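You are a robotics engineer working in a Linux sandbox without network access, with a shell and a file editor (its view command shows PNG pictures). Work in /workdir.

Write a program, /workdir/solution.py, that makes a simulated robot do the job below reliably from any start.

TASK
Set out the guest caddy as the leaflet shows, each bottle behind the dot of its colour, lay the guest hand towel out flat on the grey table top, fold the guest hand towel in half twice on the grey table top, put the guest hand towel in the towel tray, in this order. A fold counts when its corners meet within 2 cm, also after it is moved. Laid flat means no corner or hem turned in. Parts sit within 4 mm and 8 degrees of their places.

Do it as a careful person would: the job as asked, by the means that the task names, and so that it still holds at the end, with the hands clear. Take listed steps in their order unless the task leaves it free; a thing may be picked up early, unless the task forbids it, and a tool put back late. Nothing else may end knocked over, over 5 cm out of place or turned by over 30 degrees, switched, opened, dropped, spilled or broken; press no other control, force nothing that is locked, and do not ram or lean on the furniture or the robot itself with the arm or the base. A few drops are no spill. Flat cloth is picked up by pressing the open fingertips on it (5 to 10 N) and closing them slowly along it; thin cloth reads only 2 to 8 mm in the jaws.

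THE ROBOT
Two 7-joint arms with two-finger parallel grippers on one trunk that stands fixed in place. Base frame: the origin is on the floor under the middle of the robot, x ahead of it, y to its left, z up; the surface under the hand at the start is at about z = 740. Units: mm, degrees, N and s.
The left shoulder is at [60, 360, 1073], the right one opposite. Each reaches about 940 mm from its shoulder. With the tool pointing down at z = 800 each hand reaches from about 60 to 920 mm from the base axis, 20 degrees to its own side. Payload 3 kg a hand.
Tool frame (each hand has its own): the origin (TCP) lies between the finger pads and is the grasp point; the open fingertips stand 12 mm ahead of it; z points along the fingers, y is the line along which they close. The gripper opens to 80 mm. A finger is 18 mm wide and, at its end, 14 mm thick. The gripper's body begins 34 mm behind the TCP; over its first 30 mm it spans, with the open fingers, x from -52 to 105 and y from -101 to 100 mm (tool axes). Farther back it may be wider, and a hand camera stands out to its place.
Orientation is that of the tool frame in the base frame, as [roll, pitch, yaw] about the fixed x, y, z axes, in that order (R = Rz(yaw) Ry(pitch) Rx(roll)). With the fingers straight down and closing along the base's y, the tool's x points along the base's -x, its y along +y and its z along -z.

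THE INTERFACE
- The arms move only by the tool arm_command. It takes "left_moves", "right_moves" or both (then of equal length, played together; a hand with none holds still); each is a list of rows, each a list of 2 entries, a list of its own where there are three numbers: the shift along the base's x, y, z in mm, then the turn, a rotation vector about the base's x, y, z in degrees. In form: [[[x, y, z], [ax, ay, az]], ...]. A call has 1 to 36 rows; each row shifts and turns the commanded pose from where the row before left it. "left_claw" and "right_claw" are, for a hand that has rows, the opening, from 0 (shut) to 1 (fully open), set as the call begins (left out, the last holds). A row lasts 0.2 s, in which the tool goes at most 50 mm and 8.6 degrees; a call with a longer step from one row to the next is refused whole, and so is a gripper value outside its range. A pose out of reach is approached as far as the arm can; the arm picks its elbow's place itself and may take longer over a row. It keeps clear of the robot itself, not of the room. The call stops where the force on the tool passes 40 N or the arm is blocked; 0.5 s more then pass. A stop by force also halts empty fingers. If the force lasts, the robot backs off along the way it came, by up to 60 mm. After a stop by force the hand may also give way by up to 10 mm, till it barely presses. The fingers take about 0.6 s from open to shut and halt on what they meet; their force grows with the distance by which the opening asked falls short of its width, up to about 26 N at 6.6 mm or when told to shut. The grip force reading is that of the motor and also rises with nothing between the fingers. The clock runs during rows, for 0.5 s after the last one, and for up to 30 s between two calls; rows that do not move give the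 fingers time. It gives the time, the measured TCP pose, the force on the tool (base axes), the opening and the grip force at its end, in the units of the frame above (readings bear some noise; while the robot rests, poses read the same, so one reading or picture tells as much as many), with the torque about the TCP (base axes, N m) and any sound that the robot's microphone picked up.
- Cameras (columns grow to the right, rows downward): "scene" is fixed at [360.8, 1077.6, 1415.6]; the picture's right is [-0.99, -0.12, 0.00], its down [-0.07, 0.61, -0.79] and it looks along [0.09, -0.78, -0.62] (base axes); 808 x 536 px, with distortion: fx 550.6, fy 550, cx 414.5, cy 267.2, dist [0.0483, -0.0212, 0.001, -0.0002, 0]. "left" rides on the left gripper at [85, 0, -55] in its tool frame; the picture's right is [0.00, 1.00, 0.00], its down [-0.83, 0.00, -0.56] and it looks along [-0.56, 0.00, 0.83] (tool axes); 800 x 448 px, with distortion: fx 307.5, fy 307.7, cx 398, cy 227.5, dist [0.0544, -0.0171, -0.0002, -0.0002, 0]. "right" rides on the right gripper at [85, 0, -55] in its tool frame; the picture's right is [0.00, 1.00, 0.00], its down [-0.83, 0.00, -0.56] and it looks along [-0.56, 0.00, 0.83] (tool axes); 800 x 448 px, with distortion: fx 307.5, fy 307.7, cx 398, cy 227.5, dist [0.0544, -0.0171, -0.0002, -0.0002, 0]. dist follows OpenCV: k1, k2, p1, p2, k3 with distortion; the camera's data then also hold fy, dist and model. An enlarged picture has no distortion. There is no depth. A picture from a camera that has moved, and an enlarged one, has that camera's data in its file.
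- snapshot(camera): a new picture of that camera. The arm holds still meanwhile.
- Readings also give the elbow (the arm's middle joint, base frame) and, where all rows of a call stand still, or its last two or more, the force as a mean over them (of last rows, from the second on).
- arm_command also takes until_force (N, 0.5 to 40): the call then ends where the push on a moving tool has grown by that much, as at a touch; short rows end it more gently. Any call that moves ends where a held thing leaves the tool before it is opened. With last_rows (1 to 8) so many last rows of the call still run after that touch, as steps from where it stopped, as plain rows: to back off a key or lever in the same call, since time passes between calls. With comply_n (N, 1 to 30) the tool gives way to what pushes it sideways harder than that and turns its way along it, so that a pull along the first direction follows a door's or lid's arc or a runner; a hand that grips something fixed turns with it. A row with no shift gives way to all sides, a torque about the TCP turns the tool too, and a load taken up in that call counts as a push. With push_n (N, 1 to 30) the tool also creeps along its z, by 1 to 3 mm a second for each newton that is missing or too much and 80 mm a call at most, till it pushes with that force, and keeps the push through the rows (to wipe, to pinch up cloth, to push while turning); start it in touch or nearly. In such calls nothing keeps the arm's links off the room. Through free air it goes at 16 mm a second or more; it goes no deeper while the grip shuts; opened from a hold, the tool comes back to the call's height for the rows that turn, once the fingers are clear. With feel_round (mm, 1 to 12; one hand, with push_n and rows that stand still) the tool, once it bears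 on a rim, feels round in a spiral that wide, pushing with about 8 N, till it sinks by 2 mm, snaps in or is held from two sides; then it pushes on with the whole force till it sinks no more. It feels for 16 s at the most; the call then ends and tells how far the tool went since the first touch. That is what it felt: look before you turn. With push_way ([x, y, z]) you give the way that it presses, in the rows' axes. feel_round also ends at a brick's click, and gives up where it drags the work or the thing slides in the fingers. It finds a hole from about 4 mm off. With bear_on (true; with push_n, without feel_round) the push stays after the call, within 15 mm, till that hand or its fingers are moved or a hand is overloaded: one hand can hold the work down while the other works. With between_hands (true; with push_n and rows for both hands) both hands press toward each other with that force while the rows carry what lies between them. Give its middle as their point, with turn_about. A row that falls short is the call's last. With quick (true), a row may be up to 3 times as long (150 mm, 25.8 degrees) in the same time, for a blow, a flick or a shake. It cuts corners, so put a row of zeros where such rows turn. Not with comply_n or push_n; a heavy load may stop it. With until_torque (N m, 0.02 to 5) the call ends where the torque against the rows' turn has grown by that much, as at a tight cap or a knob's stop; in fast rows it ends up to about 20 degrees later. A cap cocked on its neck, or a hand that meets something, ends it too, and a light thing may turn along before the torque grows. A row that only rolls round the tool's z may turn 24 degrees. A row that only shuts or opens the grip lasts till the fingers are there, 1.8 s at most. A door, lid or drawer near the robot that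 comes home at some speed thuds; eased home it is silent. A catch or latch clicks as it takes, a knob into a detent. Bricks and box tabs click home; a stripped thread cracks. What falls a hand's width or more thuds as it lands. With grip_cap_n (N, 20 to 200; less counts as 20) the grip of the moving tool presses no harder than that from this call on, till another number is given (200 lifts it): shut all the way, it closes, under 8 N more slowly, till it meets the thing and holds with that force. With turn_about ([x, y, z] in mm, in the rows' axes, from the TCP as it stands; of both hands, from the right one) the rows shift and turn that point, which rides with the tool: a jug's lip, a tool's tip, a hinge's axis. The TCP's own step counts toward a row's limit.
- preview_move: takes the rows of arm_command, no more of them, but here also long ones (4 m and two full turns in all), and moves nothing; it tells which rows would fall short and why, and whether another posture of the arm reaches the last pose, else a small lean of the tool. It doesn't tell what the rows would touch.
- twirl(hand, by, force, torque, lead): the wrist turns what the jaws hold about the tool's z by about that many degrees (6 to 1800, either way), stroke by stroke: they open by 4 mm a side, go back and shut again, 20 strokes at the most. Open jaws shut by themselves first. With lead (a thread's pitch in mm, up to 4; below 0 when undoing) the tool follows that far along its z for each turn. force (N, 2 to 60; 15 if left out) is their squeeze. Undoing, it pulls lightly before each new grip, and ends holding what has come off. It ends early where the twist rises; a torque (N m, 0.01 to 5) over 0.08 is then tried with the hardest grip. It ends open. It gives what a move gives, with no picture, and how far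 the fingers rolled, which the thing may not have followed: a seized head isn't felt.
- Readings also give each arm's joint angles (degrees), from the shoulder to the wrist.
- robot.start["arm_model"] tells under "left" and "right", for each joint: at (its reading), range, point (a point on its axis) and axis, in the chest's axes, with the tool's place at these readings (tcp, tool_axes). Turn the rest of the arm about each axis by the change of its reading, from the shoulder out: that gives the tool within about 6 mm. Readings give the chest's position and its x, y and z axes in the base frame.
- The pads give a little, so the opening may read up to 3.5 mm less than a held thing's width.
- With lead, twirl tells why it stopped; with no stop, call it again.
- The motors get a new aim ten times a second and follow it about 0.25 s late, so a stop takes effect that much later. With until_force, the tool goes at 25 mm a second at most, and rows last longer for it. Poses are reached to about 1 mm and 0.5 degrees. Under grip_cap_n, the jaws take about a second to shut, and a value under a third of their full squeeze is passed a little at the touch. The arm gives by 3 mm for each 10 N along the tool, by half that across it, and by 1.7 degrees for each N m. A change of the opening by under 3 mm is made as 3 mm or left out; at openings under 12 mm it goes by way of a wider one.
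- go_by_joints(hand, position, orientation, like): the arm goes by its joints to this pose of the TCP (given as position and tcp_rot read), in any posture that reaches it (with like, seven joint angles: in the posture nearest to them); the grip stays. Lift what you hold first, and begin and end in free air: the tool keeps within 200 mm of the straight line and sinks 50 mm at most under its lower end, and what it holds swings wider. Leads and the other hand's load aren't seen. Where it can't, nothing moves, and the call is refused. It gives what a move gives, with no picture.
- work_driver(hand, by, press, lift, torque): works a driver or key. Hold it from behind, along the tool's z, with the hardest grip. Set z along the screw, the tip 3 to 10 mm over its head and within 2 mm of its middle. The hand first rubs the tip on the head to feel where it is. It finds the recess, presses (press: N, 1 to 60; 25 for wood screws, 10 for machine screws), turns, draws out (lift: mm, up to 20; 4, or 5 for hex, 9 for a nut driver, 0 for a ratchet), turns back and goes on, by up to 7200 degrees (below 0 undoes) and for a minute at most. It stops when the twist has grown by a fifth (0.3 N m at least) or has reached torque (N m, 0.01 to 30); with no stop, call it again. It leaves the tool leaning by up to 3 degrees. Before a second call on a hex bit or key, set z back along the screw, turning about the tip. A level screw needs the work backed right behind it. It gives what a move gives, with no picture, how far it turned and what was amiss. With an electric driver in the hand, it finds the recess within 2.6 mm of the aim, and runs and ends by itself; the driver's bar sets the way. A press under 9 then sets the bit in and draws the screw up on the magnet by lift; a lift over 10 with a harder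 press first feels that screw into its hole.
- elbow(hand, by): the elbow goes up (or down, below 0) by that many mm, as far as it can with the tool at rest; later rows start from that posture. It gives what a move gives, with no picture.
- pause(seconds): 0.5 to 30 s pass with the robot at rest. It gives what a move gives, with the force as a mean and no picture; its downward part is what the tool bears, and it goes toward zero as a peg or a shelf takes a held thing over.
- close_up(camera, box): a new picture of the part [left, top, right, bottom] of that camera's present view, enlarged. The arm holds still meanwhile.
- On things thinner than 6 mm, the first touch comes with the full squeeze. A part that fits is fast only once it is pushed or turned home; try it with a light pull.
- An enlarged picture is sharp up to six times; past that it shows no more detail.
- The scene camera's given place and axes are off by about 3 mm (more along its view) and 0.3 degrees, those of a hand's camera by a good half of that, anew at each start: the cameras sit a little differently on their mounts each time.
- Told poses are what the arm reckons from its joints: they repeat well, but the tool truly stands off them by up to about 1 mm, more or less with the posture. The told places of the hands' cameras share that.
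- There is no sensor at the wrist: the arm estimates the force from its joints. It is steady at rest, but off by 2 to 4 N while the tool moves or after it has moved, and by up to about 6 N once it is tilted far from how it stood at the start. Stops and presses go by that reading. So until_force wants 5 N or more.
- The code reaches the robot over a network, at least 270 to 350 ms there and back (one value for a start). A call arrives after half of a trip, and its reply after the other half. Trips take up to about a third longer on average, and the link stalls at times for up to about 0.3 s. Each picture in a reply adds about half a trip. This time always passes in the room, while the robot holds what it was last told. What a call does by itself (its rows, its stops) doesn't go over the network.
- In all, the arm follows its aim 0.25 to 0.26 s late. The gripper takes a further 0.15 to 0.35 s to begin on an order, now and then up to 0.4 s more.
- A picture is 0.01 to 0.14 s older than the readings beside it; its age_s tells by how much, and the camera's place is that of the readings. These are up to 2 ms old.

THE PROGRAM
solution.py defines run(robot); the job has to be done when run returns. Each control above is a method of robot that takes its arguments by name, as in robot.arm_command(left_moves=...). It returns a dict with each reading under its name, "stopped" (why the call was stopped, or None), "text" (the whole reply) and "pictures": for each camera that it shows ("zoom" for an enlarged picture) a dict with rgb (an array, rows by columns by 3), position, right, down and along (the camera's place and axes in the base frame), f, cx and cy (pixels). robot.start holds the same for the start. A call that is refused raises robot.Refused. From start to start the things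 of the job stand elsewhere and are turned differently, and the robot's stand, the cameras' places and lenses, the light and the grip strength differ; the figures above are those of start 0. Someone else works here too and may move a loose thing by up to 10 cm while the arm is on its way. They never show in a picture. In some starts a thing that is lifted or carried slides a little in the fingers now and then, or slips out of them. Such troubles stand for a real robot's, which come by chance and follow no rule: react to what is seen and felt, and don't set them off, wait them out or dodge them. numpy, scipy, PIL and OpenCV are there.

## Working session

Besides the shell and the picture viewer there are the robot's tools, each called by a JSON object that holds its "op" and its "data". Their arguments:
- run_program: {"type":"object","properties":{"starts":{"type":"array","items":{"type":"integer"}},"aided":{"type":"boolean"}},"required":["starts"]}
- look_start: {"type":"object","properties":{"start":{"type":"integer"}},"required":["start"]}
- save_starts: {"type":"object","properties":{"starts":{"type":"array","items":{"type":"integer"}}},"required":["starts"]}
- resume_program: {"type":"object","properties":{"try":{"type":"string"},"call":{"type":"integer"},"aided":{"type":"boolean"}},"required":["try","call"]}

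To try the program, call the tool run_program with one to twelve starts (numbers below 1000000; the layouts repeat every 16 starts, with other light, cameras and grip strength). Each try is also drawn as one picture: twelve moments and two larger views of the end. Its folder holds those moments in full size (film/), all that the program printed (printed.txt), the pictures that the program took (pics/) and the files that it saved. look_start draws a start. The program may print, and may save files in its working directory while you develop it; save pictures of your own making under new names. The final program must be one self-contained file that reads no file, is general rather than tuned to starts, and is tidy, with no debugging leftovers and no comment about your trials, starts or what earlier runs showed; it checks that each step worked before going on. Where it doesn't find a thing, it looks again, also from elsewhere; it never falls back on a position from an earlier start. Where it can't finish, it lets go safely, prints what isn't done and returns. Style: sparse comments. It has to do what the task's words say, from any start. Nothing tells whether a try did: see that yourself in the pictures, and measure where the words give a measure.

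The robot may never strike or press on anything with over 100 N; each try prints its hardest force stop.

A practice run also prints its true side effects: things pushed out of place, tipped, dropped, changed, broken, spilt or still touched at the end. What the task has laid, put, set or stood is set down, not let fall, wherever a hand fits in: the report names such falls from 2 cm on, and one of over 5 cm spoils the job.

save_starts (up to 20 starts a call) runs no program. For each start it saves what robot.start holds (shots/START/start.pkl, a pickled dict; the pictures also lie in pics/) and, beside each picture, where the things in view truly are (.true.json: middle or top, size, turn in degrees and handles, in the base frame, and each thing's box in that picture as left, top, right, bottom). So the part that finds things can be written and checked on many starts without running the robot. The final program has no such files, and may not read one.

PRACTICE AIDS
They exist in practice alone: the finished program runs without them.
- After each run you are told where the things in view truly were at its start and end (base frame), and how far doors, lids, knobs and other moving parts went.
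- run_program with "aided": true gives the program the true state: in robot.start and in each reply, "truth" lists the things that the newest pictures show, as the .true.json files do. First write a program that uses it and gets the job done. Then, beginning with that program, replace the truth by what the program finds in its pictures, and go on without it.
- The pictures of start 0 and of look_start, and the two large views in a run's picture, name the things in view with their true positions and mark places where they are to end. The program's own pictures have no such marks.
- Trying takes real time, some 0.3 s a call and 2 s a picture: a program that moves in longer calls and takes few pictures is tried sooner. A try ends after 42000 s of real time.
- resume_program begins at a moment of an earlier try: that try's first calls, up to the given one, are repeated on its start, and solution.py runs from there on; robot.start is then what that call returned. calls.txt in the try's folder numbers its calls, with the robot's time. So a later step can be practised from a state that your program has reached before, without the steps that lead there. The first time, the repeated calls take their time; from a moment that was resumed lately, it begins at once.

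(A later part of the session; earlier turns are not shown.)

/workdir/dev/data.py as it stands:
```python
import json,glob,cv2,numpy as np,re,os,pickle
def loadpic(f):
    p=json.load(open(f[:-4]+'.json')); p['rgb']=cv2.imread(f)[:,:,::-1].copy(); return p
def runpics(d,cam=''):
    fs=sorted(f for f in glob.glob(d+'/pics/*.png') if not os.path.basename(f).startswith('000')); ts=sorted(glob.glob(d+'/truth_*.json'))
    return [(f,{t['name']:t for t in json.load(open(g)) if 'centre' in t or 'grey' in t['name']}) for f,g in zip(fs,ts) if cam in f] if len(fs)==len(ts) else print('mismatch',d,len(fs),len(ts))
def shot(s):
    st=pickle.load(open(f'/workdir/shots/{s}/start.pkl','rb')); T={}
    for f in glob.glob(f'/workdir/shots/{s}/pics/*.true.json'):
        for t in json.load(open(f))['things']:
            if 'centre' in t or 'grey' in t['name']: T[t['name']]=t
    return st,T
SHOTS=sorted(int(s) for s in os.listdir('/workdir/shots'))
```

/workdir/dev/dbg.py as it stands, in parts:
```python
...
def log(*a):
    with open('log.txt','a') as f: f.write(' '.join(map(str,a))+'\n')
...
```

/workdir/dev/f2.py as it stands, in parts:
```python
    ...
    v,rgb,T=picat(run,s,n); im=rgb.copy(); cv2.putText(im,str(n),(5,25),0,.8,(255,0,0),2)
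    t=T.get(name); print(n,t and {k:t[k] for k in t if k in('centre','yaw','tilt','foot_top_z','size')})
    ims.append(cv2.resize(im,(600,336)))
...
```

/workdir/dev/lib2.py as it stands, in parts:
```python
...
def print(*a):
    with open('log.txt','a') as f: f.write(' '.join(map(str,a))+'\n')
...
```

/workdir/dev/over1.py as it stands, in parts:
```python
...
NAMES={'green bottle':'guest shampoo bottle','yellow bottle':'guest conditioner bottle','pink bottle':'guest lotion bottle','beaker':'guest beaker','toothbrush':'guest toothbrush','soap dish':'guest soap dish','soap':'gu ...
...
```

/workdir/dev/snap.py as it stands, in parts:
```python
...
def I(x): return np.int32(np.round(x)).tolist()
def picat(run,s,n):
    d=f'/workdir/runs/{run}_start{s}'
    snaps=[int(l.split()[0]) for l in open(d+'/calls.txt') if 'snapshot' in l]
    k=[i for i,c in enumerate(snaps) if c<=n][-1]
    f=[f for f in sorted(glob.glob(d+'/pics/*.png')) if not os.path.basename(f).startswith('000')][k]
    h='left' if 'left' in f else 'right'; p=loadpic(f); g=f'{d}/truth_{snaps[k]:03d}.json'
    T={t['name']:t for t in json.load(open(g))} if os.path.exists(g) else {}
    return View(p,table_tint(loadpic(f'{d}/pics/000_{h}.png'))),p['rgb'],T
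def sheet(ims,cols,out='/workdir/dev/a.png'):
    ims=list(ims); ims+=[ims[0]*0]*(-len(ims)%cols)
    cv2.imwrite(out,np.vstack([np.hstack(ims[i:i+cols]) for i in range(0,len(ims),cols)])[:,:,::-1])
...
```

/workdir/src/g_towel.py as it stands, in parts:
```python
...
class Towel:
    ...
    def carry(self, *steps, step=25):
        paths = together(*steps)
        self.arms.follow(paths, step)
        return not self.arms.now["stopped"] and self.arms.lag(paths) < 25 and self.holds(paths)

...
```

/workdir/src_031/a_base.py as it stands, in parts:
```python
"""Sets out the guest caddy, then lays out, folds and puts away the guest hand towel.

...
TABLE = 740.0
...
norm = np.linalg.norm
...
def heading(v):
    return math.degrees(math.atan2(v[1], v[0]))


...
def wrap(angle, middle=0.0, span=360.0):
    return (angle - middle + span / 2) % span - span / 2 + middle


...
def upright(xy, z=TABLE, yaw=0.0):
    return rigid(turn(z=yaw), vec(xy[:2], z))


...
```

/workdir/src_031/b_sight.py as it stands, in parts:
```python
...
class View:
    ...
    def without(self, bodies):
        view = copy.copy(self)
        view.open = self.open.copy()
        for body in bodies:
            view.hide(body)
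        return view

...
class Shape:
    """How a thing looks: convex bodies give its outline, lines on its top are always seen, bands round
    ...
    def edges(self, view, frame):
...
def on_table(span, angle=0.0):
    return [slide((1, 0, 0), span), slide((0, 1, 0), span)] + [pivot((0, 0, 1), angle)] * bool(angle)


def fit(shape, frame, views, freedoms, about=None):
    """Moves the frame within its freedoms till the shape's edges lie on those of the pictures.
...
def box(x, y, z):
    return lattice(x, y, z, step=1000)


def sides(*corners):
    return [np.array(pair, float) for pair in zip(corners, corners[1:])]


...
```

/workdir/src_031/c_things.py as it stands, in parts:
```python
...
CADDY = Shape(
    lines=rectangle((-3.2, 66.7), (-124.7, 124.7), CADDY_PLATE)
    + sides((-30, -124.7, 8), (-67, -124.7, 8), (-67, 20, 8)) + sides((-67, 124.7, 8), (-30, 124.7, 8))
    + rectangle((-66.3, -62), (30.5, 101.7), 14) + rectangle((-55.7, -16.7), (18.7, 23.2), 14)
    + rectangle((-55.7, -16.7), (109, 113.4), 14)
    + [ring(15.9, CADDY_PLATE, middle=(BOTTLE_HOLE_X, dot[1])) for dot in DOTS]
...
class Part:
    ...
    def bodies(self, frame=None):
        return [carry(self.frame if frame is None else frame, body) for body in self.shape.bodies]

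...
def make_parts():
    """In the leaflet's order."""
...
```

View /workdir/dev/b.png

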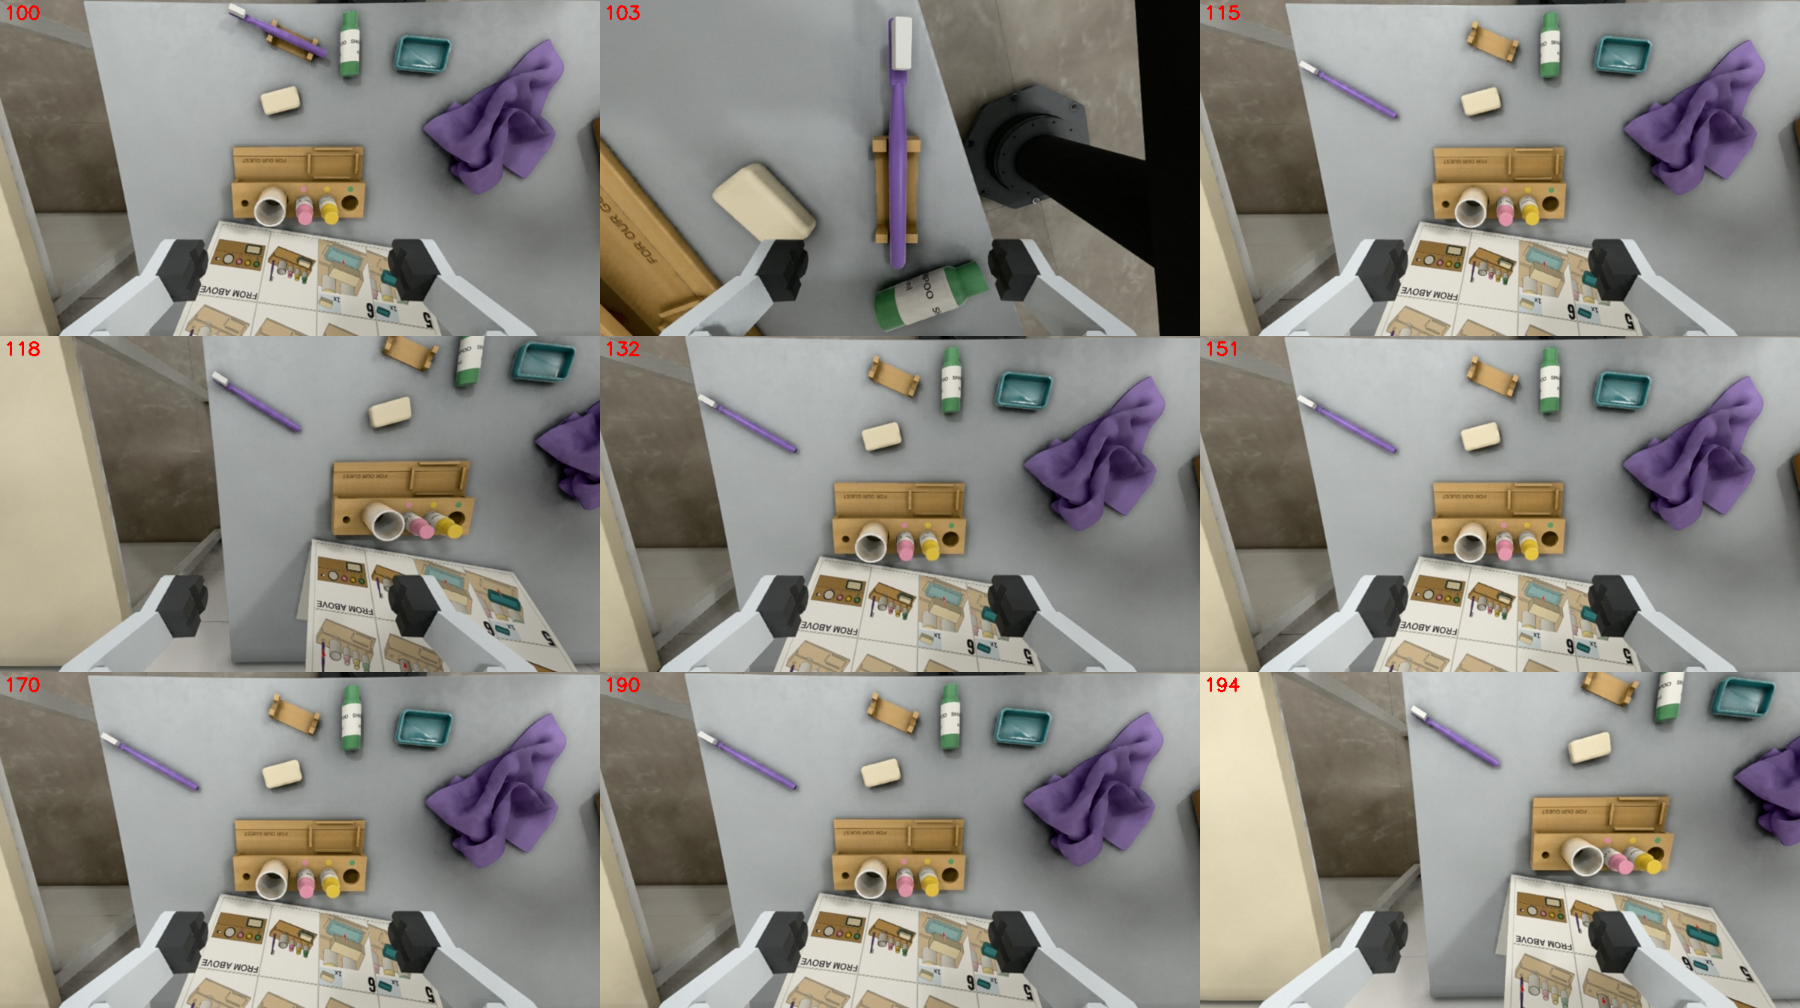

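View /workdir/dev/a.png

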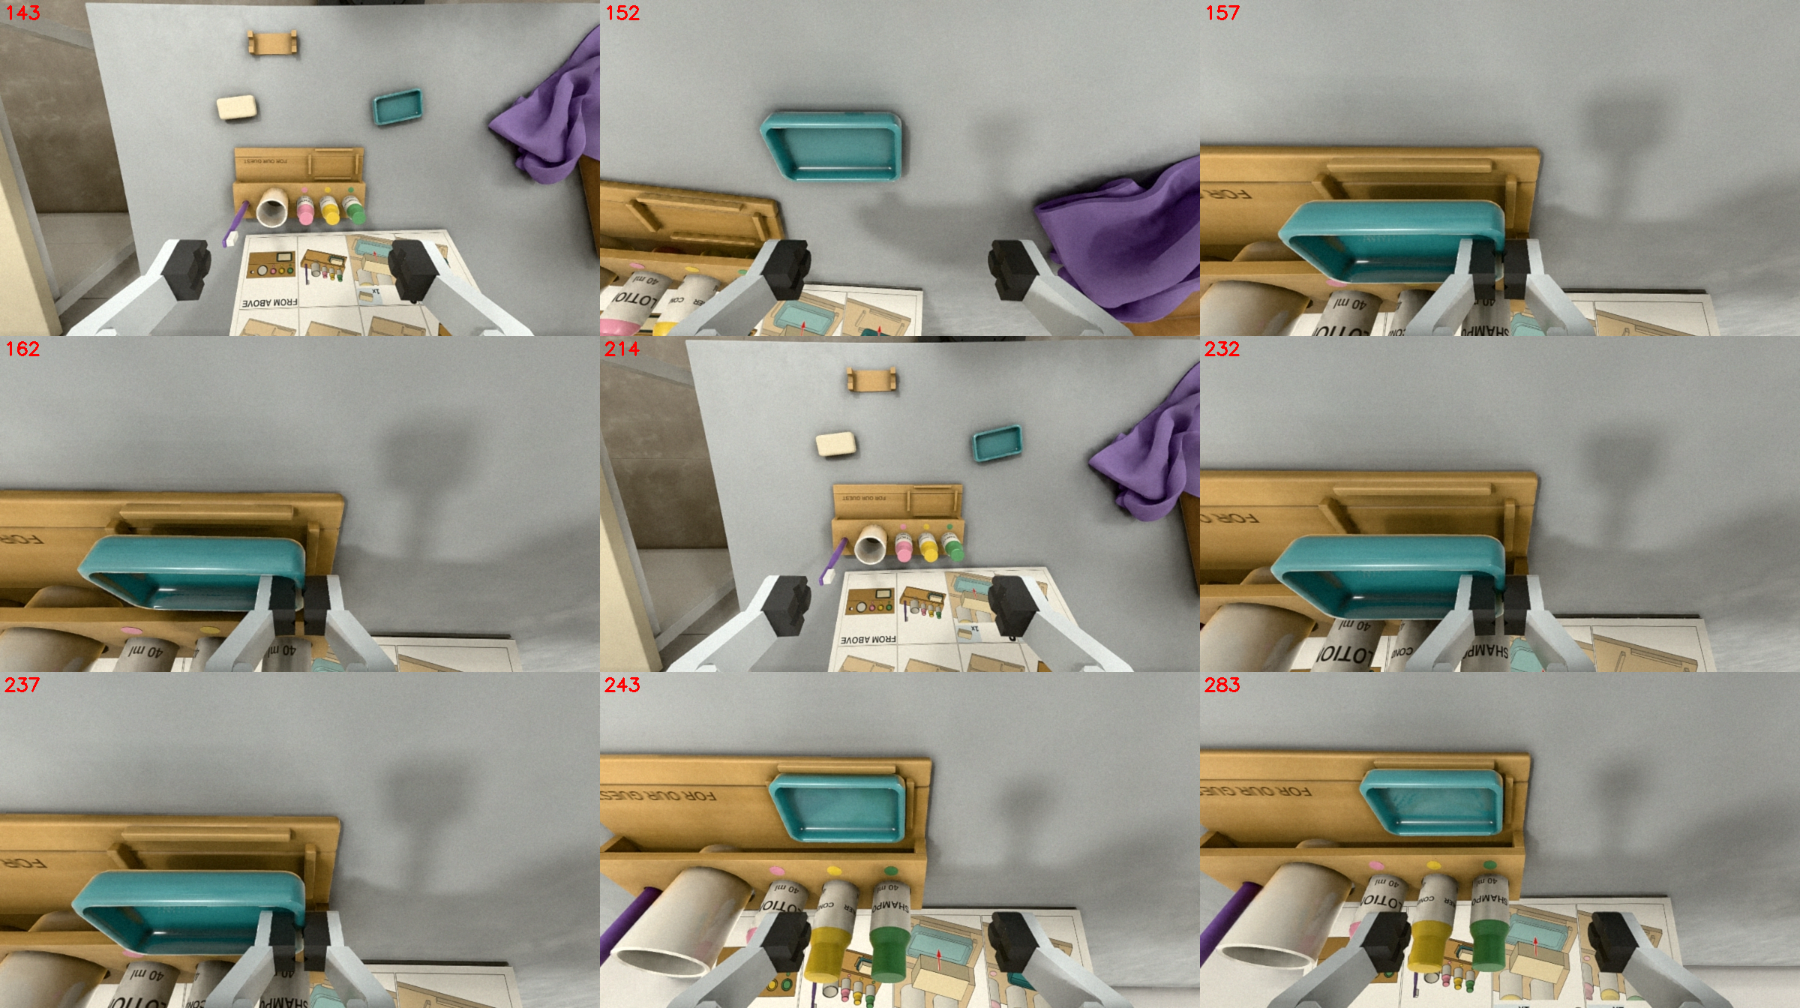

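```bash
cd /workdir/dev; sed -n 1,260p ../src/b_sight.py
```

```text
# ---------------------------------------------------------------- pictures

# Hue, its tolerance and least saturation, in the plane (log R/G, log B/G) with the table at 0.
COLOURS = {"pink": (15, 20, 0.22), "purple": (62, 22, 0.22), "teal": (180, 20, 0.2), "green": (-137, 20, 0.25),
           "yellow": (-83, 12, 0.45), "wood": (-61, 14, 0.33), "cream": (-72, 36, 0.06)}
OPPONENT = np.float32([[0.33, 0.34, 0.33], [1, -1, 0], [0, 0.8, -0.8]])
EDGE_HALF = 0.03


class View:
    """A picture, balanced so that the table is grey with brightness 1, and its camera."""

    def __init__(self, picture, tint=np.float32(1), shift=(0, 0, 0)):
        self.camera = rigid(np.column_stack([picture[k] for k in ("right", "down", "along")]), picture["position"])
        self.camera[:3, 3] = carry(self.camera, shift)
        self.focal, self.centre = vec(picture["f"], picture.get("fy", picture["f"])), vec(picture["cx"], picture["cy"])
        self.dist = vec(picture.get("dist", np.zeros(5)))
        rgb = (picture["rgb"].astype(np.float32) + 3) / tint
        soft = cv2.GaussianBlur(rgb, (0, 0), 1.0)
        red, blue = np.log(soft[..., 0] / soft[..., 1]), np.log(soft[..., 2] / soft[..., 1])
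        self.hue, self.saturation = np.degrees(np.arctan2(blue, red)), np.hypot(red, blue)
        plain = soft[:290, :, 1][self.saturation[:290] < 0.05]
        level = np.median(plain) if plain.size > 2000 else 170.0
        self.bright = soft[..., 1] / level
        self.image = cv2.GaussianBlur(rgb / level, (0, 0), 0.7) @ OPPONENT.T
        self.open = np.ones(self.hue.shape, np.uint8)
        self.open[:2] = self.open[-2:] = self.open[:, :2] = self.open[:, -2:] = 0
        self.masks, self.slopes = {}, None

    @property
    def eye(self):
        return self.camera[:3, 3]

    def pixels(self, points):
        local = (points - self.eye) @ self.camera[:3, :3]
        flat = local[..., :2] / np.maximum(local[..., 2:], 1)
        r2 = np.minimum((flat ** 2).sum(-1, keepdims=True), 3)
        bent = flat * (1 + r2 * (self.dist[0] + r2 * self.dist[1]) + 2 * flat @ self.dist[[3, 2], None])
        return (bent + r2 * self.dist[[3, 2]]) * self.focal + self.centre

    def onto(self, pixels, z):
        """Where the rays through these pixels meet the height z."""
        lens = np.array([[self.focal[0], 0, self.centre[0]], [0, self.focal[1], self.centre[1]], [0, 0, 1]])
        flat = cv2.undistortPoints(np.asarray(pixels, float).reshape(-1, 1, 2), lens, self.dist)
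        rays = at_height(flat.reshape(-1, 2), 1) @ self.camera[:3, :3].T
        return self.eye[:2] + rays[:, :2] * (z - self.eye[2]) / np.minimum(rays[:, 2:], -0.02)

    def index(self, pixels):
        rows, columns = self.open.shape
        return (np.clip(pixels[..., 1] + 0.5, 0, rows - 1).astype(int),
                np.clip(pixels[..., 0] + 0.5, 0, columns - 1).astype(int))

    def hide(self, points):
        """Takes what lies behind this convex body out of the view."""
        points = points[(points - self.eye) @ self.camera[:3, 2] > 15]
        if len(points) > 2:
            cv2.fillConvexPoly(self.open, cv2.convexHull(np.int32(self.pixels(points).clip(-4000, 4000))), 0)

    def without(self, bodies):
        view = copy.copy(self)
        view.open = self.open.copy()
        for body in bodies:
            view.hide(body)
        return view

    def mask(self, colour):
        if colour not in self.masks:
            if colour == "table":
                found = (self.saturation < 0.07) & (self.bright > 0.45) & (self.bright < 1.3)
            elif colour == "white":
                found = (self.saturation < 0.2) & (self.bright > 1.13)
            elif colour == "pale":
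                ground = cv2.medianBlur(np.uint8(self.bright.clip(0, 1.7) * 150), 151) / 150
                found = (self.bright > 1.04 * ground) & (self.saturation < 0.13)
            elif colour == "ridge":
                size = int(9 * self.focal[0] / max(self.eye[2] - 825, 100)) | 1
                kernel = cv2.getStructuringElement(cv2.MORPH_ELLIPSE, (size + 2, size + 2))
                found = (cv2.morphologyEx(self.bright, cv2.MORPH_TOPHAT, kernel) > 0.04) & (self.saturation < 0.2)
            else:
                hue, tolerance, least = COLOURS[colour]
                found = (np.abs(wrap(self.hue - hue)) < tolerance) & (self.saturation > least)
                if colour == "cream":
                    found &= (self.saturation < 0.3) & (self.bright > 1)
            self.masks[colour] = found
        return self.masks[colour]

    def shows(self, colour, points):
        where = self.index(self.pixels(points))
        return self.mask(colour)[where] & (self.open[where] > 0)

    def covers(self, points):
        return self.open[self.index(self.pixels(points))].all()

    def edginess(self, pixels, normals):
        """From 0 to 1, how strong an edge lies across each normal."""
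        if self.slopes is None:
            dx, dy = (cv2.Sobel(self.image, cv2.CV_32F, i, 1 - i, scale=1 / 8) for i in (1, 0))
            xx, xy, yy = (cv2.blur((a * b).sum(-1), (3, 3)) for a, b in ((dx, dx), (dx, dy), (dy, dy)))
            self.slopes = np.dstack([xx + yy, xx - yy, 2 * xy])
        where = self.index(pixels)
        total, even, odd = np.moveaxis(self.slopes[where], -1, 0)
        agree = (even * (normals[:, 0] ** 2 - normals[:, 1] ** 2) + odd * 2 * normals.prod(1)) / (total + 1e-9)
        strength = np.sqrt(total)
        return np.where(self.open[where], strength / (strength + EDGE_HALF) * np.maximum(agree, 0) ** 2, 0.15)

    def edge_near(self, pixels, normals, span):
        """Offset along each normal of the best edge within the span, and its strength."""
        steps = np.arange(-span - 1.5, span + 1.6, 0.5)
        grid = (pixels[:, None] + steps[:, None] * normals[:, None]).astype(np.float32)
        along = left_of(normals)[:, None].astype(np.float32)
        profile = sum(cv2.remap(self.image, grid + k * along, None, cv2.INTER_LINEAR, borderMode=cv2.BORDER_REPLICATE)
                      for k in (-1, 0, 1)) / 3
        slope, steps = norm(profile[:, 4:] - profile[:, :-4], axis=2) / 2, steps[2:-2]
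        before, here, after = slope[:, :-2], slope[:, 1:-1], slope[:, 2:]
        merit = here * ((here >= before) & (here >= after)) * (1 - 0.5 * (steps[1:-1] / span) ** 2)
        pick = np.arange(len(pixels)), merit.argmax(1)
        fine = (after - before)[pick] / np.maximum((2 * here - before - after)[pick], 1e-6) / 4
        return steps[1:-1][pick[1]] + fine.clip(-0.25, 0.25), merit[pick] / (merit[pick] + EDGE_HALF)


# ---------------------------------------------------------------- fitting shapes to pictures

def ring(radius, z, half=(0, 0), middle=(0, 0), count=32):
    """A closed level loop: a circle, or a rectangle with corners of that radius."""
    spokes = way((np.arange(count + 1) + 0.5) * 360 / count)
    return at_height(vec(middle) + np.sign(spokes) * half + radius * spokes, z)


def spaced(view, frame, line, spacing=4.0):
    """Evenly spaced points of a line of the shape, with their pixels and normals in the picture."""
    line = np.vstack([np.linspace(a, b, 2 + int(norm(b - a) // 20))[:-1] for a, b in zip(line, line[1:])] + [line[-1:]])
    run = vec(0, np.cumsum(norm(np.diff(view.pixels(carry(frame, line)).clip(-100, 900), axis=0), axis=1)))
    count = int(np.clip(run[-1] / spacing, 2, 120))
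    at = (np.arange(count) + 0.5) * run[-1] / count
    points, back, forth = (np.column_stack([np.interp(at + d, run, c) for c in line.T]) for d in (0, -0.7, 0.7))
    pixels, back, forth = (view.pixels(carry(frame, p)) for p in (points, back, forth))
    return points, pixels, left_of(unit(forth - back))


class Shape:
    """How a thing looks: convex bodies give its outline, lines on its top are always seen, bands round
    its z axis from their side. Probes are (colour, points that have it, points that don't); it may have
    others for when it has fallen over."""

    def __init__(self, bodies=(), lines=(), bands=(), probes=(), fallen=None):
        self.bodies, self.lines, self.bands, self.probes, self.fallen = bodies, lines, bands, probes, fallen or probes

    def probes_for(self, rotation):
        return self.probes if stands(rotation) else self.fallen

    def edges(self, view, frame):
        eye = carry(np.linalg.inv(frame), view.eye)
        found = [spaced(view, frame, line) for line in self.lines]
        for band in self.bands:
            points, pixels, normals = spaced(view, frame, band)
            facing = (unit(points[:, :2]) * unit(eye - points)[:, :2]).sum(1) > 0.12
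            found.append((points[facing], pixels[facing], normals[facing]))
        shadows = [np.float32(view.pixels(carry(frame, body))) for body in self.bodies]
        hulls = [cv2.convexHull(shadow, returnPoints=False).ravel() for shadow in shadows]
        for i, (body, hull) in enumerate(zip(self.bodies, hulls)):
            points, pixels, normals = spaced(view, frame, body[np.append(hull, hull[0])])
            others = [shadows[k][hulls[k]] for k in range(len(hulls)) if k != i]
            outer = np.array([all(cv2.pointPolygonTest(o, tuple(p), True) < -0.1 for o in others) for p in pixels])
            found.append((points[outer], pixels[outer], normals[outer]))
        points, pixels, normals = map(np.vstack, zip(*found))
        seen = view.open[view.index(pixels)] > 0
        return carry(frame, points[seen]), pixels[seen], normals[seen], seen.mean()

    def likeness(self, view, rotation, origins):
        """From 0 to 1, how well the colours agree for the shape at each origin."""
        total, probes = 0, self.probes_for(rotation)
        for colour, inside, outside in probes:
            have, lack = (view.shows(colour, origins[:, None] + p @ rotation.T).mean(1) for p in (inside, outside))
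            total = total + have - lack
        return total / len(probes)

    def matches(self, view, frame):
        return float(self.likeness(view, frame[:3, :3], frame[None, :3, 3])[0])


def slide(direction, span):
    return vec(direction, 0, 0, 0), span


def pivot(axis, span):
    return vec(0, 0, 0, axis), span


def on_table(span, angle=0.0):
    return [slide((1, 0, 0), span), slide((0, 1, 0), span)] + [pivot((0, 0, 1), angle)] * bool(angle)


def fit(shape, frame, views, freedoms, about=None):
    """Moves the frame within its freedoms till the shape's edges lie on those of the pictures.
    Gives the frame and a score from 0 to 1."""
    twists, spans = np.array([f[0] for f in freedoms]), vec([f[1] for f in freedoms])
    about = frame[:3, 3].copy() if about is None else about

    def motion(amounts):
        twist = amounts @ twists
        rotation = turn(*twist[3:])
        return rigid(rotation, about + twist[:3] - rotation @ about)

    score, total = 0.0, np.zeros(len(spans))
    for coarse, span in ((1, 0), (4, 0), (0, 3.0), (0, 2.0), (0, 1.5), (0, 1.5)):
        nudges = [motion(total + 0.1 * e) @ np.linalg.inv(motion(total)) for e in np.eye(len(spans))]
        sights = []
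        for view in views:
            points, pixels, normals, _ = shape.edges(view, motion(total) @ frame)
            if len(points) >= 10:
                drift = np.stack([view.pixels(carry(nudge, points)) - pixels for nudge in nudges]) * 10
                sights.append((view, pixels, normals, drift))
        if not sights:
            return frame, 0.0
        across = np.vstack([(drift * normals).sum(-1).T for _, _, normals, drift in sights])
        if coarse:
            counts = np.maximum(spans / coarse * np.sqrt((across ** 2).mean(0)) / 1.1, 0.6)
            counts = (counts * min(1, (6000 / np.prod(2 * counts + 1)) ** (1 / len(spans)))).round()
            steps = [np.arange(-n, n + 1) * s / coarse / max(n, 1) for n, s in zip(counts, spans)]
            grid = np.stack(np.meshgrid(*steps), -1).reshape(-1, len(spans))
            some = slice(None, None, len(across) // 150 + 1)
            merit = np.hstack([view.edginess(pixels[some] + np.tensordot(grid, drift[:, some], 1), normals[some])
                               for view, pixels, normals, drift in sights]).mean(1)
            total += grid[np.argmax(merit - 0.01 * ((grid / spans) ** 2).sum(1))]
            continue
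        offset, strength = np.hstack([view.edge_near(pixels, normals, span) for view, pixels, normals, _ in sights])
        change = np.zeros(len(spans))
        for _ in range(4):
            weight = strength / (1 + ((offset - across @ change) / (0.3 * span)) ** 2)
            stiffness = across.T @ (across * weight[:, None]) + np.diag(1 / spans ** 2)
            change = np.linalg.solve(stiffness, across.T @ (offset * weight) - total / spans ** 2)
        total += change
        score = np.mean(strength * (np.abs(offset - across @ change) < 1.0))
    return motion(total) @ frame, float(score)


def search(shape, views, spots, z, rotations, freedoms, least=0.3, tries=3):
    """Looks for a shape at these spots of the table; gives (edge score, colour score, frame), best first."""
    origins, guesses = at_height(spots, z), []
    for rotation in rotations:
        colour, inside, _ = shape.probes_for(rotation)[0]
        seeds = origins[:, None] + inside[::len(inside) // 5] @ rotation.T
        near = origins[sum(view.shows(colour, seeds).sum(1) for view in views) > 1]
        likeness = sum(shape.likeness(view, rotation, near) for view in views)
        guesses += [(likeness[i], near[i], rotation) for i in np.argsort(-likeness)[:150] if likeness[i] > least]
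    found, tried = [], []
    for _, origin, rotation in sorted(guesses, key=lambda guess: -guess[0]):
        if len(tried) < tries and all(norm(origin - other) > 14 for other in tried):
            tried.append(origin)
            frame, score = fit(shape, rigid(rotation, origin), views, freedoms)
            found.append((score, sum(shape.matches(view, frame) for view in views), frame))
    return sorted(found, key=lambda f: -f[0] - 0.5 * f[1])


def box(x, y, z):
    return lattice(x, y, z, step=1000)


def sides(*corners):
    return [np.array(pair, float) for pair in zip(corners, corners[1:])]
```

```bash
cd /workdir/dev; cat > f4.py <<'E'
from snap import *
ims=[]
for n in (143,152,157,237,243,283):
    v,rgb,T=picat('031',136,n); t=T['guest caddy'] if 'guest caddy' in T else [x for k,x in T.items() if 'caddy' in k][0]
    F=upright(t['centre'],TABLE,t['yaw']+90)
    hid=[]
    for k,nm in NAMES.items():
        if nm in T:
            u=T[nm]; s=u['size']; hid.append(carry(upright(u['centre'],u['foot_top_z'][0],u['yaw']),box((-s[0]/2,s[0]/2),(-s[1]/2,s[1]/2),(0,s[2]))))
    w=v.without(hid)
    G,sc=fit(CADDY,F,[w],on_table(7,2.5)); print(n,I(v.eye),t['centre'],t['yaw'],(G[:2,3]-F[:2,3]).round(1).tolist(),round(wrap(heading(G[:,0])-heading(F[:,0])),1),round(sc,2))
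    im=cv2.resize(rgb,None,fx=2,fy=2,interpolation=cv2.INTER_CUBIC)
    for f,col in ((F,(255,0,0)),(G,(0,0,255))):
        for p in CADDY.edges(w,f)[1]: cv2.circle(im,tuple(I(2*p+.5)),1,col,-1)
    ims.append(im[150:750,0:900])
sheet(ims[2:],2)
E
sed -i '1a NAMES={"green bottle":"guest shampoo bottle","yellow bottle":"guest conditioner bottle","pink bottle":"guest lotion bottle","beaker":"guest beaker","toothbrush":"guest toothbrush","soap dish":"guest soap dish","soap":"guest soap"}' snap.py; python f4.py
```

```text
143 [507, -314, 1190] [642.0, -310.0, 757.0] -90.0 [-1.3, -1.1] 0.2 0.64
152 [397, -113, 873] [642.0, -310.0, 757.0] -90.0 [0.3, -1.7] -0.2 0.55
157 [506, -206, 830] [642.0, -310.0, 757.0] -90.0 [-0.7, -1.4] 0.2 0.58
237 [508, -206, 829] [642.0, -311.0, 757.0] -90.0 [-0.5, -1.2] 0.3 0.6
243 [508, -207, 888] [641.0, -311.0, 757.0] -89.0 [-0.7, -1.3] -0.2 0.64
283 [502, -210, 885] [641.0, -311.0, 757.0] -89.0 [-1.0, -1.3] -0.1 0.63
```

View /workdir/dev/a.png

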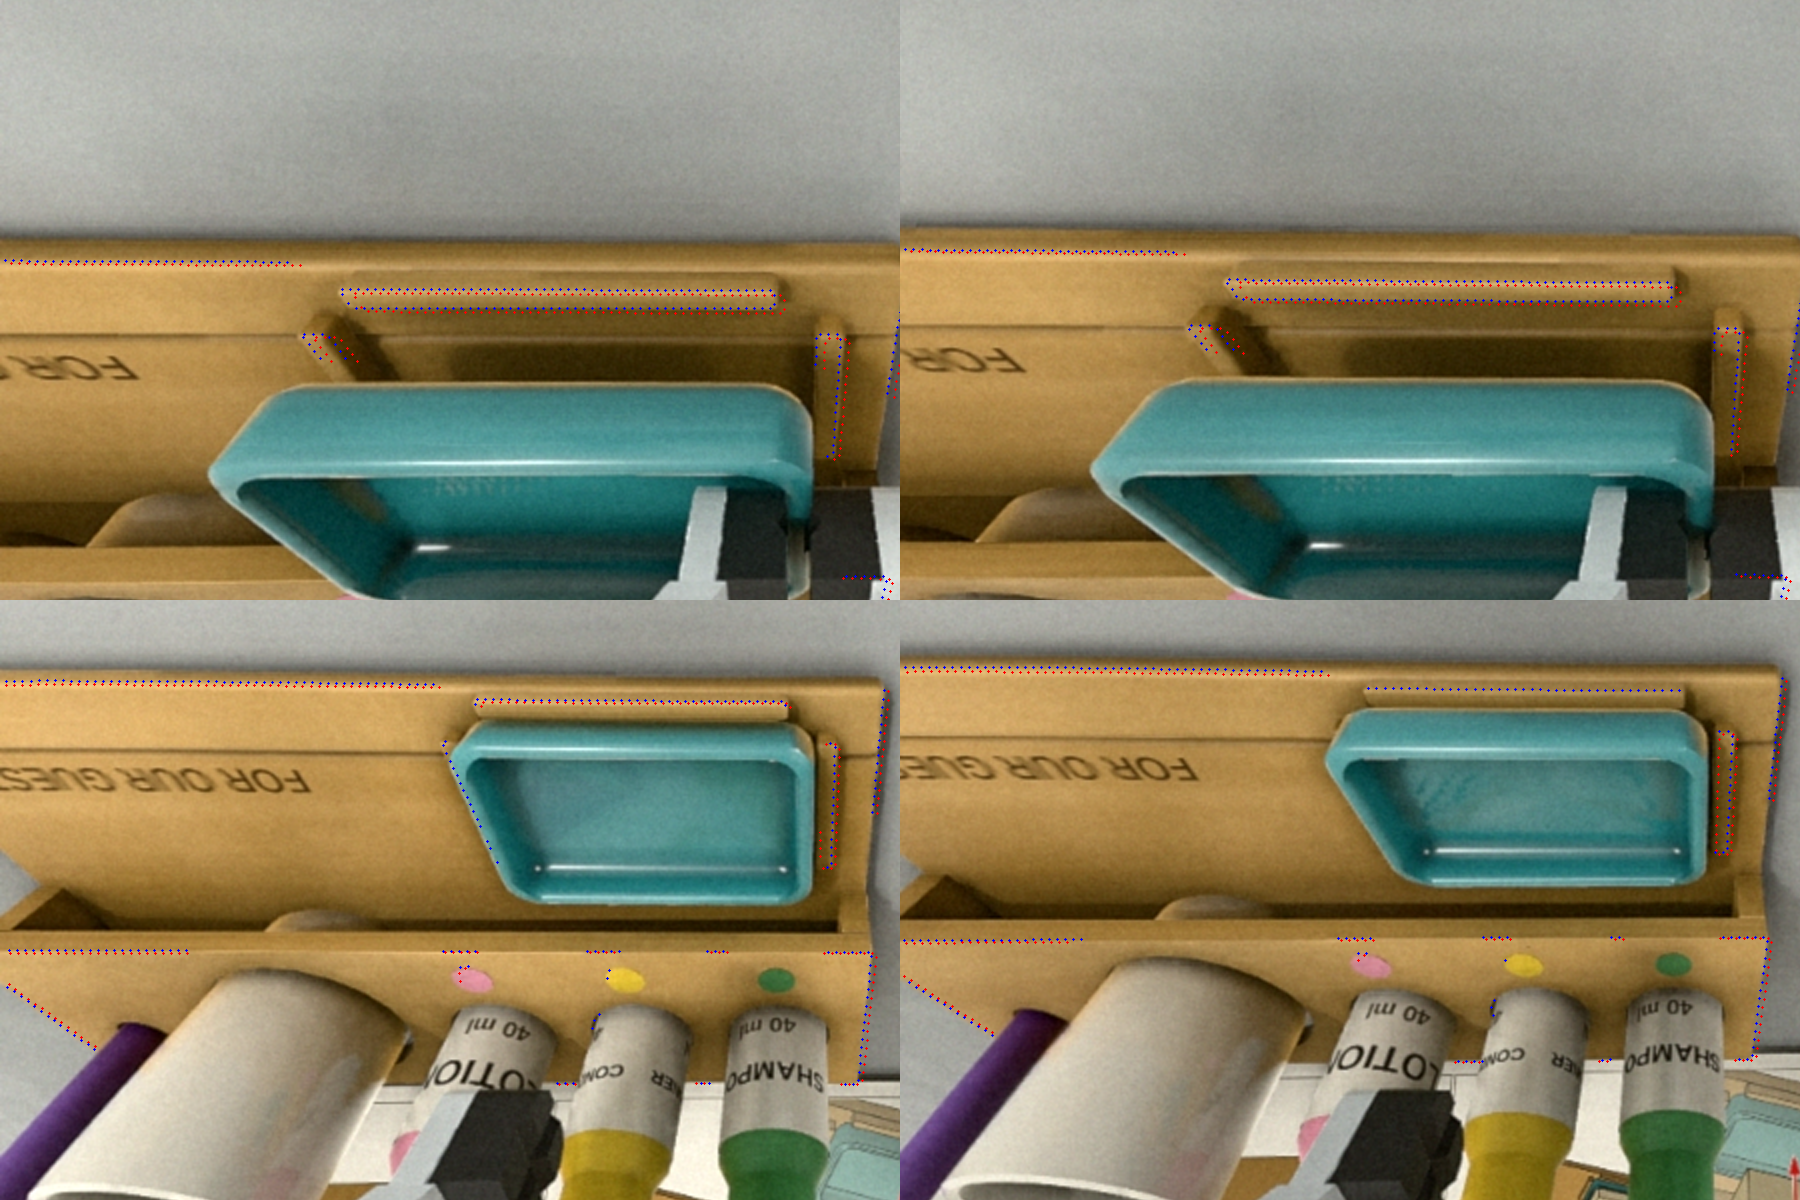

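```bash
cd /workdir/dev; cat > f5.py <<'E'
from snap import *
import pickle
def scene(run,s,n):
    v,rgb,T=picat(run,s,n); t=T.get('guest caddy')
    if not t: return None
    F=upright(t['centre'],TABLE,t['yaw']+90)
    hid=[]
    for p in make_parts():
        u=T.get(NAMES[p.name])
        if u and u['tilt']<12: hid+=p.bodies(upright(u['centre'],u['foot_top_z'][0],u['yaw']+90))
    return v.without(hid),F
def snaps(run,s): return [int(l.split()[0]) for l in open(f'/workdir/runs/{run}_start{s}/calls.txt') if 'snapshot' in l]
if __name__=='__main__':
    for n in (152,157,162,232,237,243,283):
        w,F=scene('031',136,n); out=[]
        for dx,sp in ((0,7),(-2,7),(-6,7),(0,2),(-6,2)):
            G,sc=fit(CADDY,F@upright((dx,0),0),[w],on_table(sp,2.5*sp/7)); out.append(((G[:2,3]-F[:2,3]).round(1).tolist(),round(sc,2)))
        print(n,out)
E
python f5.py; sed -n 260,320p ../src/b_sight.py
```

```text
152 [([0.7, -1.4], 0.52), ([0.7, -1.4], 0.52), ([0.3, -1.8], 0.52), ([0.4, -1.7], 0.52), ([-4.0, -1.4], 0.29)]
157 [([-0.8, -1.5], 0.56), ([-0.8, -1.5], 0.56), ([-0.8, -1.5], 0.56), ([-0.8, -1.5], 0.56), ([-5.3, -1.7], 0.44)]
162 [([-0.8, -1.4], 0.57), ([-0.8, -1.4], 0.57), ([-0.8, -1.4], 0.57), ([-0.8, -1.4], 0.57), ([-5.6, -1.6], 0.45)]
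232 [([-0.5, -1.2], 0.54), ([-0.5, -1.2], 0.54), ([-0.5, -1.2], 0.54), ([-0.5, -1.2], 0.54), ([-4.6, -1.6], 0.32)]
237 [([-0.5, -1.2], 0.57), ([-0.5, -1.2], 0.58), ([-0.5, -1.2], 0.58), ([-0.5, -1.2], 0.57), ([-4.8, -1.3], 0.47)]
243 [([-0.7, -1.3], 0.61), ([-0.7, -1.3], 0.61), ([-0.7, -1.3], 0.61), ([-0.7, -1.3], 0.61), ([-8.5, -1.4], 0.46)]
283 [([-0.9, -1.3], 0.59), ([-0.9, -1.3], 0.58), ([-9.2, -1.5], 0.43), ([-0.9, -1.3], 0.58), ([-9.2, -1.5], 0.43)]
    return [np.array(pair, float) for pair in zip(corners, corners[1:])]


PADS = Shape(lines=[np.array(line) * (1, side, 1) for side in (1, -1) for line in (
    [(9, 41.5, 9.55), (9, 48, 9.55)], [(9, 49.6, 8), (9, 49.6, -4)], [(7, 48.7, -5.35), (-7, 48.7, -5.35)],
    [(-9, 48, -5.2), (-9, 41.5, -5.2)], [(-9, 40.35, -4), (-9, 40.35, 0)])])
PADS_BIAS = vec(-0.15, -0.6, 0.5)


def table_tint(picture):
    """The colour that the grey table has in this camera."""
    pixels = lattice((8, 790), (8, 296), step=5).astype(int)
    x = View(picture).onto(pixels, TABLE)[:, 0]
    pixels = pixels[np.abs(x - 510) <= max(110, np.percentile(np.abs(x - 510), 15))]
    rgb = cv2.blur(picture["rgb"], (5, 5))[pixels[:, 1], pixels[:, 0]] + 3.0
    chroma = np.log(rgb[:, ::2] / rgb[:, 1:2])
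    seeds = chroma[::7]
    support = np.exp(-(norm(seeds[:, None] - chroma, axis=2) / 0.04) ** 2) @ rgb[:, 1] ** 2
    mode = seeds[np.argmax(support * np.exp(-(norm(seeds, axis=1) / 0.3) ** 2))]
    for _ in range(3):
        mode = np.median(chroma[norm(chroma - mode, axis=1) < 0.04], 0)
    return np.float32(np.exp([mode[0], 0, mode[1]]))


def looking(target, distance, yaw, slant):
    """A pose from which the hand's camera sees the target, well clear of the fingers."""
    pose = vec(0, 0, 0, yaw, (slant - 24) * way(yaw))
    pose[:3] = target - axes(pose) @ (CAMERA_AT + distance * turn(y=-24)[:, 2])
    return pose


class Eyes:
    """The hand cameras; the place of each is set right by the sight of its own finger pads."""

    def __init__(self, arms):
        self.arms, self.tint, self.shift, self.first = arms, {}, {}, {}
        for hand in HANDS:
            picture, tool = arms.robot.start["pictures"][hand], arms.frame(hand)
            self.tint[hand] = table_tint(picture)
            view = View(picture, self.tint[hand])
            seen, score = fit(PADS, tool, [view], [slide(*f) for f in zip(view.camera[:3, :3].T, (7, 7, 12))])
            self.shift[hand] = ((tool - seen)[:3, 3] @ view.camera[:3, :3] + PADS_BIAS) * (score > 0.45)
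            self.first[hand] = self.view(hand, picture)

    def view(self, hand, picture):
        view = View(picture, self.tint[hand], self.shift[hand])
        for each in HANDS:
            for finger in np.split(fingers(self.arms.gap(each)), 2):
                view.hide(carry(self.arms.frame(each), finger))
        view.hide(carry(self.arms.frame(OTHER[hand]), PALM))
        return view

    def look(self, hand):
        return self.view(hand, self.arms.robot.snapshot(camera=hand)["pictures"][hand])
```

```bash
cd /workdir/dev; cat > f6.py <<'E'
from f5 import *
import time
C2=Shape(lines=CADDY.lines+sides((-67,-124.7,0.5),(-67,124.7,0.5)),probes=CADDY.probes)
rows=[]
for s in (128,130,131,132,135,136,138,139,141,142):
    L=[l for l in open(f'/workdir/runs/031_start{s}/log.txt') if 'set_out' in l]; end=int(L[0].split()[0])
    for n in [n for n in snaps('031',s) if n<=end][-14:]:
        r=scene('031',s,n)
        if not r: continue
        w,F=r
        if norm(w.eye-F[:3,3])>330 or CADDY.edges(w,F)[3]<.15: continue
        o=[]
        for sh,dx,sp in ((CADDY,-2,7),(CADDY,-2,2.5),(CADDY,-7,2.5)):
            G,sc=fit(sh,F@upright((dx,0),0),[w],on_table(sp,2.5*sp/7)); o+=[(np.linalg.inv(F)@G)[0,3],sc]
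        rows.append([s,n,*(w.eye-F[:3,3]),*o]); print(s,n,I(w.eye-F[:3,3]),np.round(o,2).tolist(),flush=True)
E
timeout 550 python f6.py | awk '{print}' | cut -c1-100 | tail -90
```

```text
128 216 [-273, -9, 131] [1.27, 0.52, 1.24, 0.52, -0.96, 0.36]
128 224 [-133, 105, 97] [1.7, 0.48, 1.69, 0.46, -3.83, 0.33]
128 229 [-131, 106, 90] [2.02, 0.47, -2.25, 0.43, -7.48, 0.25]
128 239 [-130, 106, 150] [1.59, 0.6, -5.46, 0.34, -5.59, 0.34]
128 253 [-134, 64, 109] [1.62, 0.4, 1.62, 0.4, -8.35, 0.25]
128 258 [-135, 64, 102] [1.52, 0.39, 1.51, 0.39, -6.88, 0.24]
128 264 [-135, 64, 95] [1.7, 0.38, 1.7, 0.38, -4.34, 0.29]
128 273 [-132, 64, 159] [1.57, 0.56, -5.73, 0.41, -5.73, 0.41]
130 226 [-124, 105, 132] [-1.71, 0.52, -1.72, 0.54, -4.36, 0.46]
130 230 [-120, 105, 107] [-1.94, 0.53, -1.95, 0.53, -4.83, 0.37]
130 240 [-119, 102, 171] [-1.53, 0.51, -1.53, 0.5, -2.46, 0.56]
130 245 [-203, -129, 148] [-3.1, 0.47, -3.09, 0.47, -3.11, 0.47]
130 254 [-125, 63, 123] [-1.96, 0.42, -3.36, 0.31, -4.74, 0.39]
130 256 [-123, 64, 118] [-2.03, 0.44, -2.03, 0.44, -4.99, 0.33]
130 265 [-123, 63, 178] [-2.29, 0.56, -2.3, 0.56, -2.74, 0.37]
131 229 [-182, -92, 146] [-8.1, 0.67, -3.85, 0.66, -8.0, 0.67]
131 238 [-122, 104, 111] [-1.17, 0.41, -1.19, 0.41, -3.67, 0.43]
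131 242 [-119, 106, 105] [-0.88, 0.52, -0.88, 0.51, -3.83, 0.43]
131 252 [-117, 104, 171] [-1.15, 0.59, -1.15, 0.59, -6.75, 0.39]
131 257 [-195, -55, 135] [-1.58, 0.54, -1.57, 0.54, -8.85, 0.36]
131 264 [-134, 62, 110] [-0.81, 0.4, -0.81, 0.4, -4.6, 0.34]
131 269 [-131, 64, 102] [-0.71, 0.4, -0.69, 0.4, -4.51, 0.35]
131 278 [-132, 65, 158] [0.08, 0.42, 0.07, 0.41, -7.78, 0.4]
132 98 [-31, -109, 182] [0.31, 0.39, 0.31, 0.4, -4.49, 0.2]
132 103 [-29, -110, 172] [0.21, 0.38, 0.2, 0.4, -3.32, 0.25]
132 113 [-29, -108, 216] [-0.14, 0.51, -0.14, 0.52, -4.43, 0.27]
132 120 [-220, -45, 127] [0.77, 0.56, 0.72, 0.56, -3.62, 0.37]
135 159 [-200, 96, 126] [-3.86, 0.61, -3.74, 0.6, -4.02, 0.61]
135 167 [-136, 106, 97] [-2.16, 0.53, -2.16, 0.53, -5.96, 0.31]
135 172 [-132, 106, 90] [-2.25, 0.47, -2.26, 0.48, -6.2, 0.34]
135 182 [-131, 106, 153] [-2.04, 0.4, -2.04, 0.4, -3.34, 0.41]
135 187 [-280, -45, 134] [-4.43, 0.35, -4.39, 0.35, -4.63, 0.35]
135 196 [-136, 66, 110] [-5.34, 0.38, -5.32, 0.38, -5.35, 0.37]
135 201 [-137, 67, 101] [-0.79, 0.38, -1.36, 0.4, -5.54, 0.34]
135 208 [-137, 67, 94] [-5.99, 0.38, -1.7, 0.39, -5.99, 0.37]
135 217 [-138, 67, 154] [-3.29, 0.43, -2.79, 0.38, -3.28, 0.41]
136 261 [-136, 102, 90] [-0.64, 0.56, -0.64, 0.56, -5.02, 0.4]
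136 269 [-137, 103, 82] [-0.83, 0.6, -0.83, 0.6, -5.72, 0.46]
136 283 [-140, 101, 145] [-0.96, 0.58, -0.96, 0.58, -9.25, 0.43]
136 288 [-238, -123, 134] [-1.52, 0.63, -1.54, 0.64, -1.59, 0.64]
136 297 [-137, 62, 111] [-0.48, 0.47, -0.48, 0.47, -4.54, 0.34]
136 301 [-140, 67, 103] [-1.05, 0.58, -1.06, 0.57, -5.22, 0.37]
136 308 [-140, 67, 97] [-1.01, 0.55, -1.02, 0.55, -5.26, 0.39]
136 358 [-236, -126, 138] [-1.23, 0.63, -1.26, 0.63, -1.33, 0.62]
136 367 [-138, 63, 110] [-0.98, 0.57, -0.98, 0.57, -4.95, 0.39]
136 369 [-139, 58, 107] [-1.11, 0.56, -1.1, 0.56, -5.13, 0.37]
136 378 [-138, 59, 167] [-0.89, 0.67, -0.89, 0.67, -8.03, 0.4]
138 152 [-134, 106, 118] [-0.97, 0.64, -0.97, 0.64, -4.48, 0.51]
138 157 [-132, 107, 90] [-0.8, 0.54, -0.81, 0.53, -5.04, 0.37]
138 164 [-130, 107, 151] [-0.09, 0.64, -0.09, 0.64, -7.92, 0.44]
138 169 [-108, -274, 134] [0.89, 0.55, 0.86, 0.56, -5.76, 0.34]
138 178 [-134, 64, 169] [-0.26, 0.56, -0.26, 0.56, -5.13, 0.25]
138 183 [-134, 66, 101] [-0.44, 0.42, -0.44, 0.42, -4.13, 0.37]
138 189 [-133, 66, 160] [-0.29, 0.61, -0.28, 0.61, -7.68, 0.38]
139 204 [-135, 102, 97] [1.59, 0.54, 1.59, 0.53, -5.95, 0.28]
139 209 [-134, 103, 89] [1.15, 0.52, 1.15, 0.53, -8.13, 0.26]
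139 217 [-132, 102, 151] [1.67, 0.66, 1.67, 0.67, -5.94, 0.47]
139 231 [-135, 61, 190] [1.92, 0.63, -2.92, 0.38, -3.43, 0.35]
139 233 [-139, 61, 92] [-2.69, 0.4, -2.69, 0.4, -4.52, 0.32]
139 242 [-134, 61, 158] [1.51, 0.66, 1.51, 0.65, -5.2, 0.34]
141 197 [-125, 110, 112] [-0.01, 0.54, -0.01, 0.54, -4.83, 0.45]
141 207 [-119, 105, 171] [0.17, 0.65, 0.16, 0.65, -3.76, 0.38]
141 218 [2, 67, 181] [2.61, 0.59, 1.16, 0.27, -4.3, 0.2]
141 223 [5, 67, 153] [2.42, 0.54, 1.34, 0.29, -4.5, 0.18]
141 231 [4, 68, 205] [2.74, 0.59, 1.79, 0.33, -2.66, 0.22]
142 263 [-133, 106, 98] [-0.49, 0.5, -0.49, 0.5, -4.38, 0.4]
142 268 [-132, 104, 92] [-0.63, 0.51, -0.63, 0.51, -4.46, 0.42]
142 278 [-131, 103, 154] [0.39, 0.46, 0.39, 0.46, -8.11, 0.37]
142 292 [-134, 62, 109] [0.0, 0.42, -0.0, 0.42, -3.84, 0.39]
142 297 [-133, 63, 103] [-3.97, 0.35, -0.04, 0.4, -3.93, 0.37]
142 306 [-133, 63, 158] [-1.93, 0.35, -1.96, 0.33, -7.42, 0.38]
```

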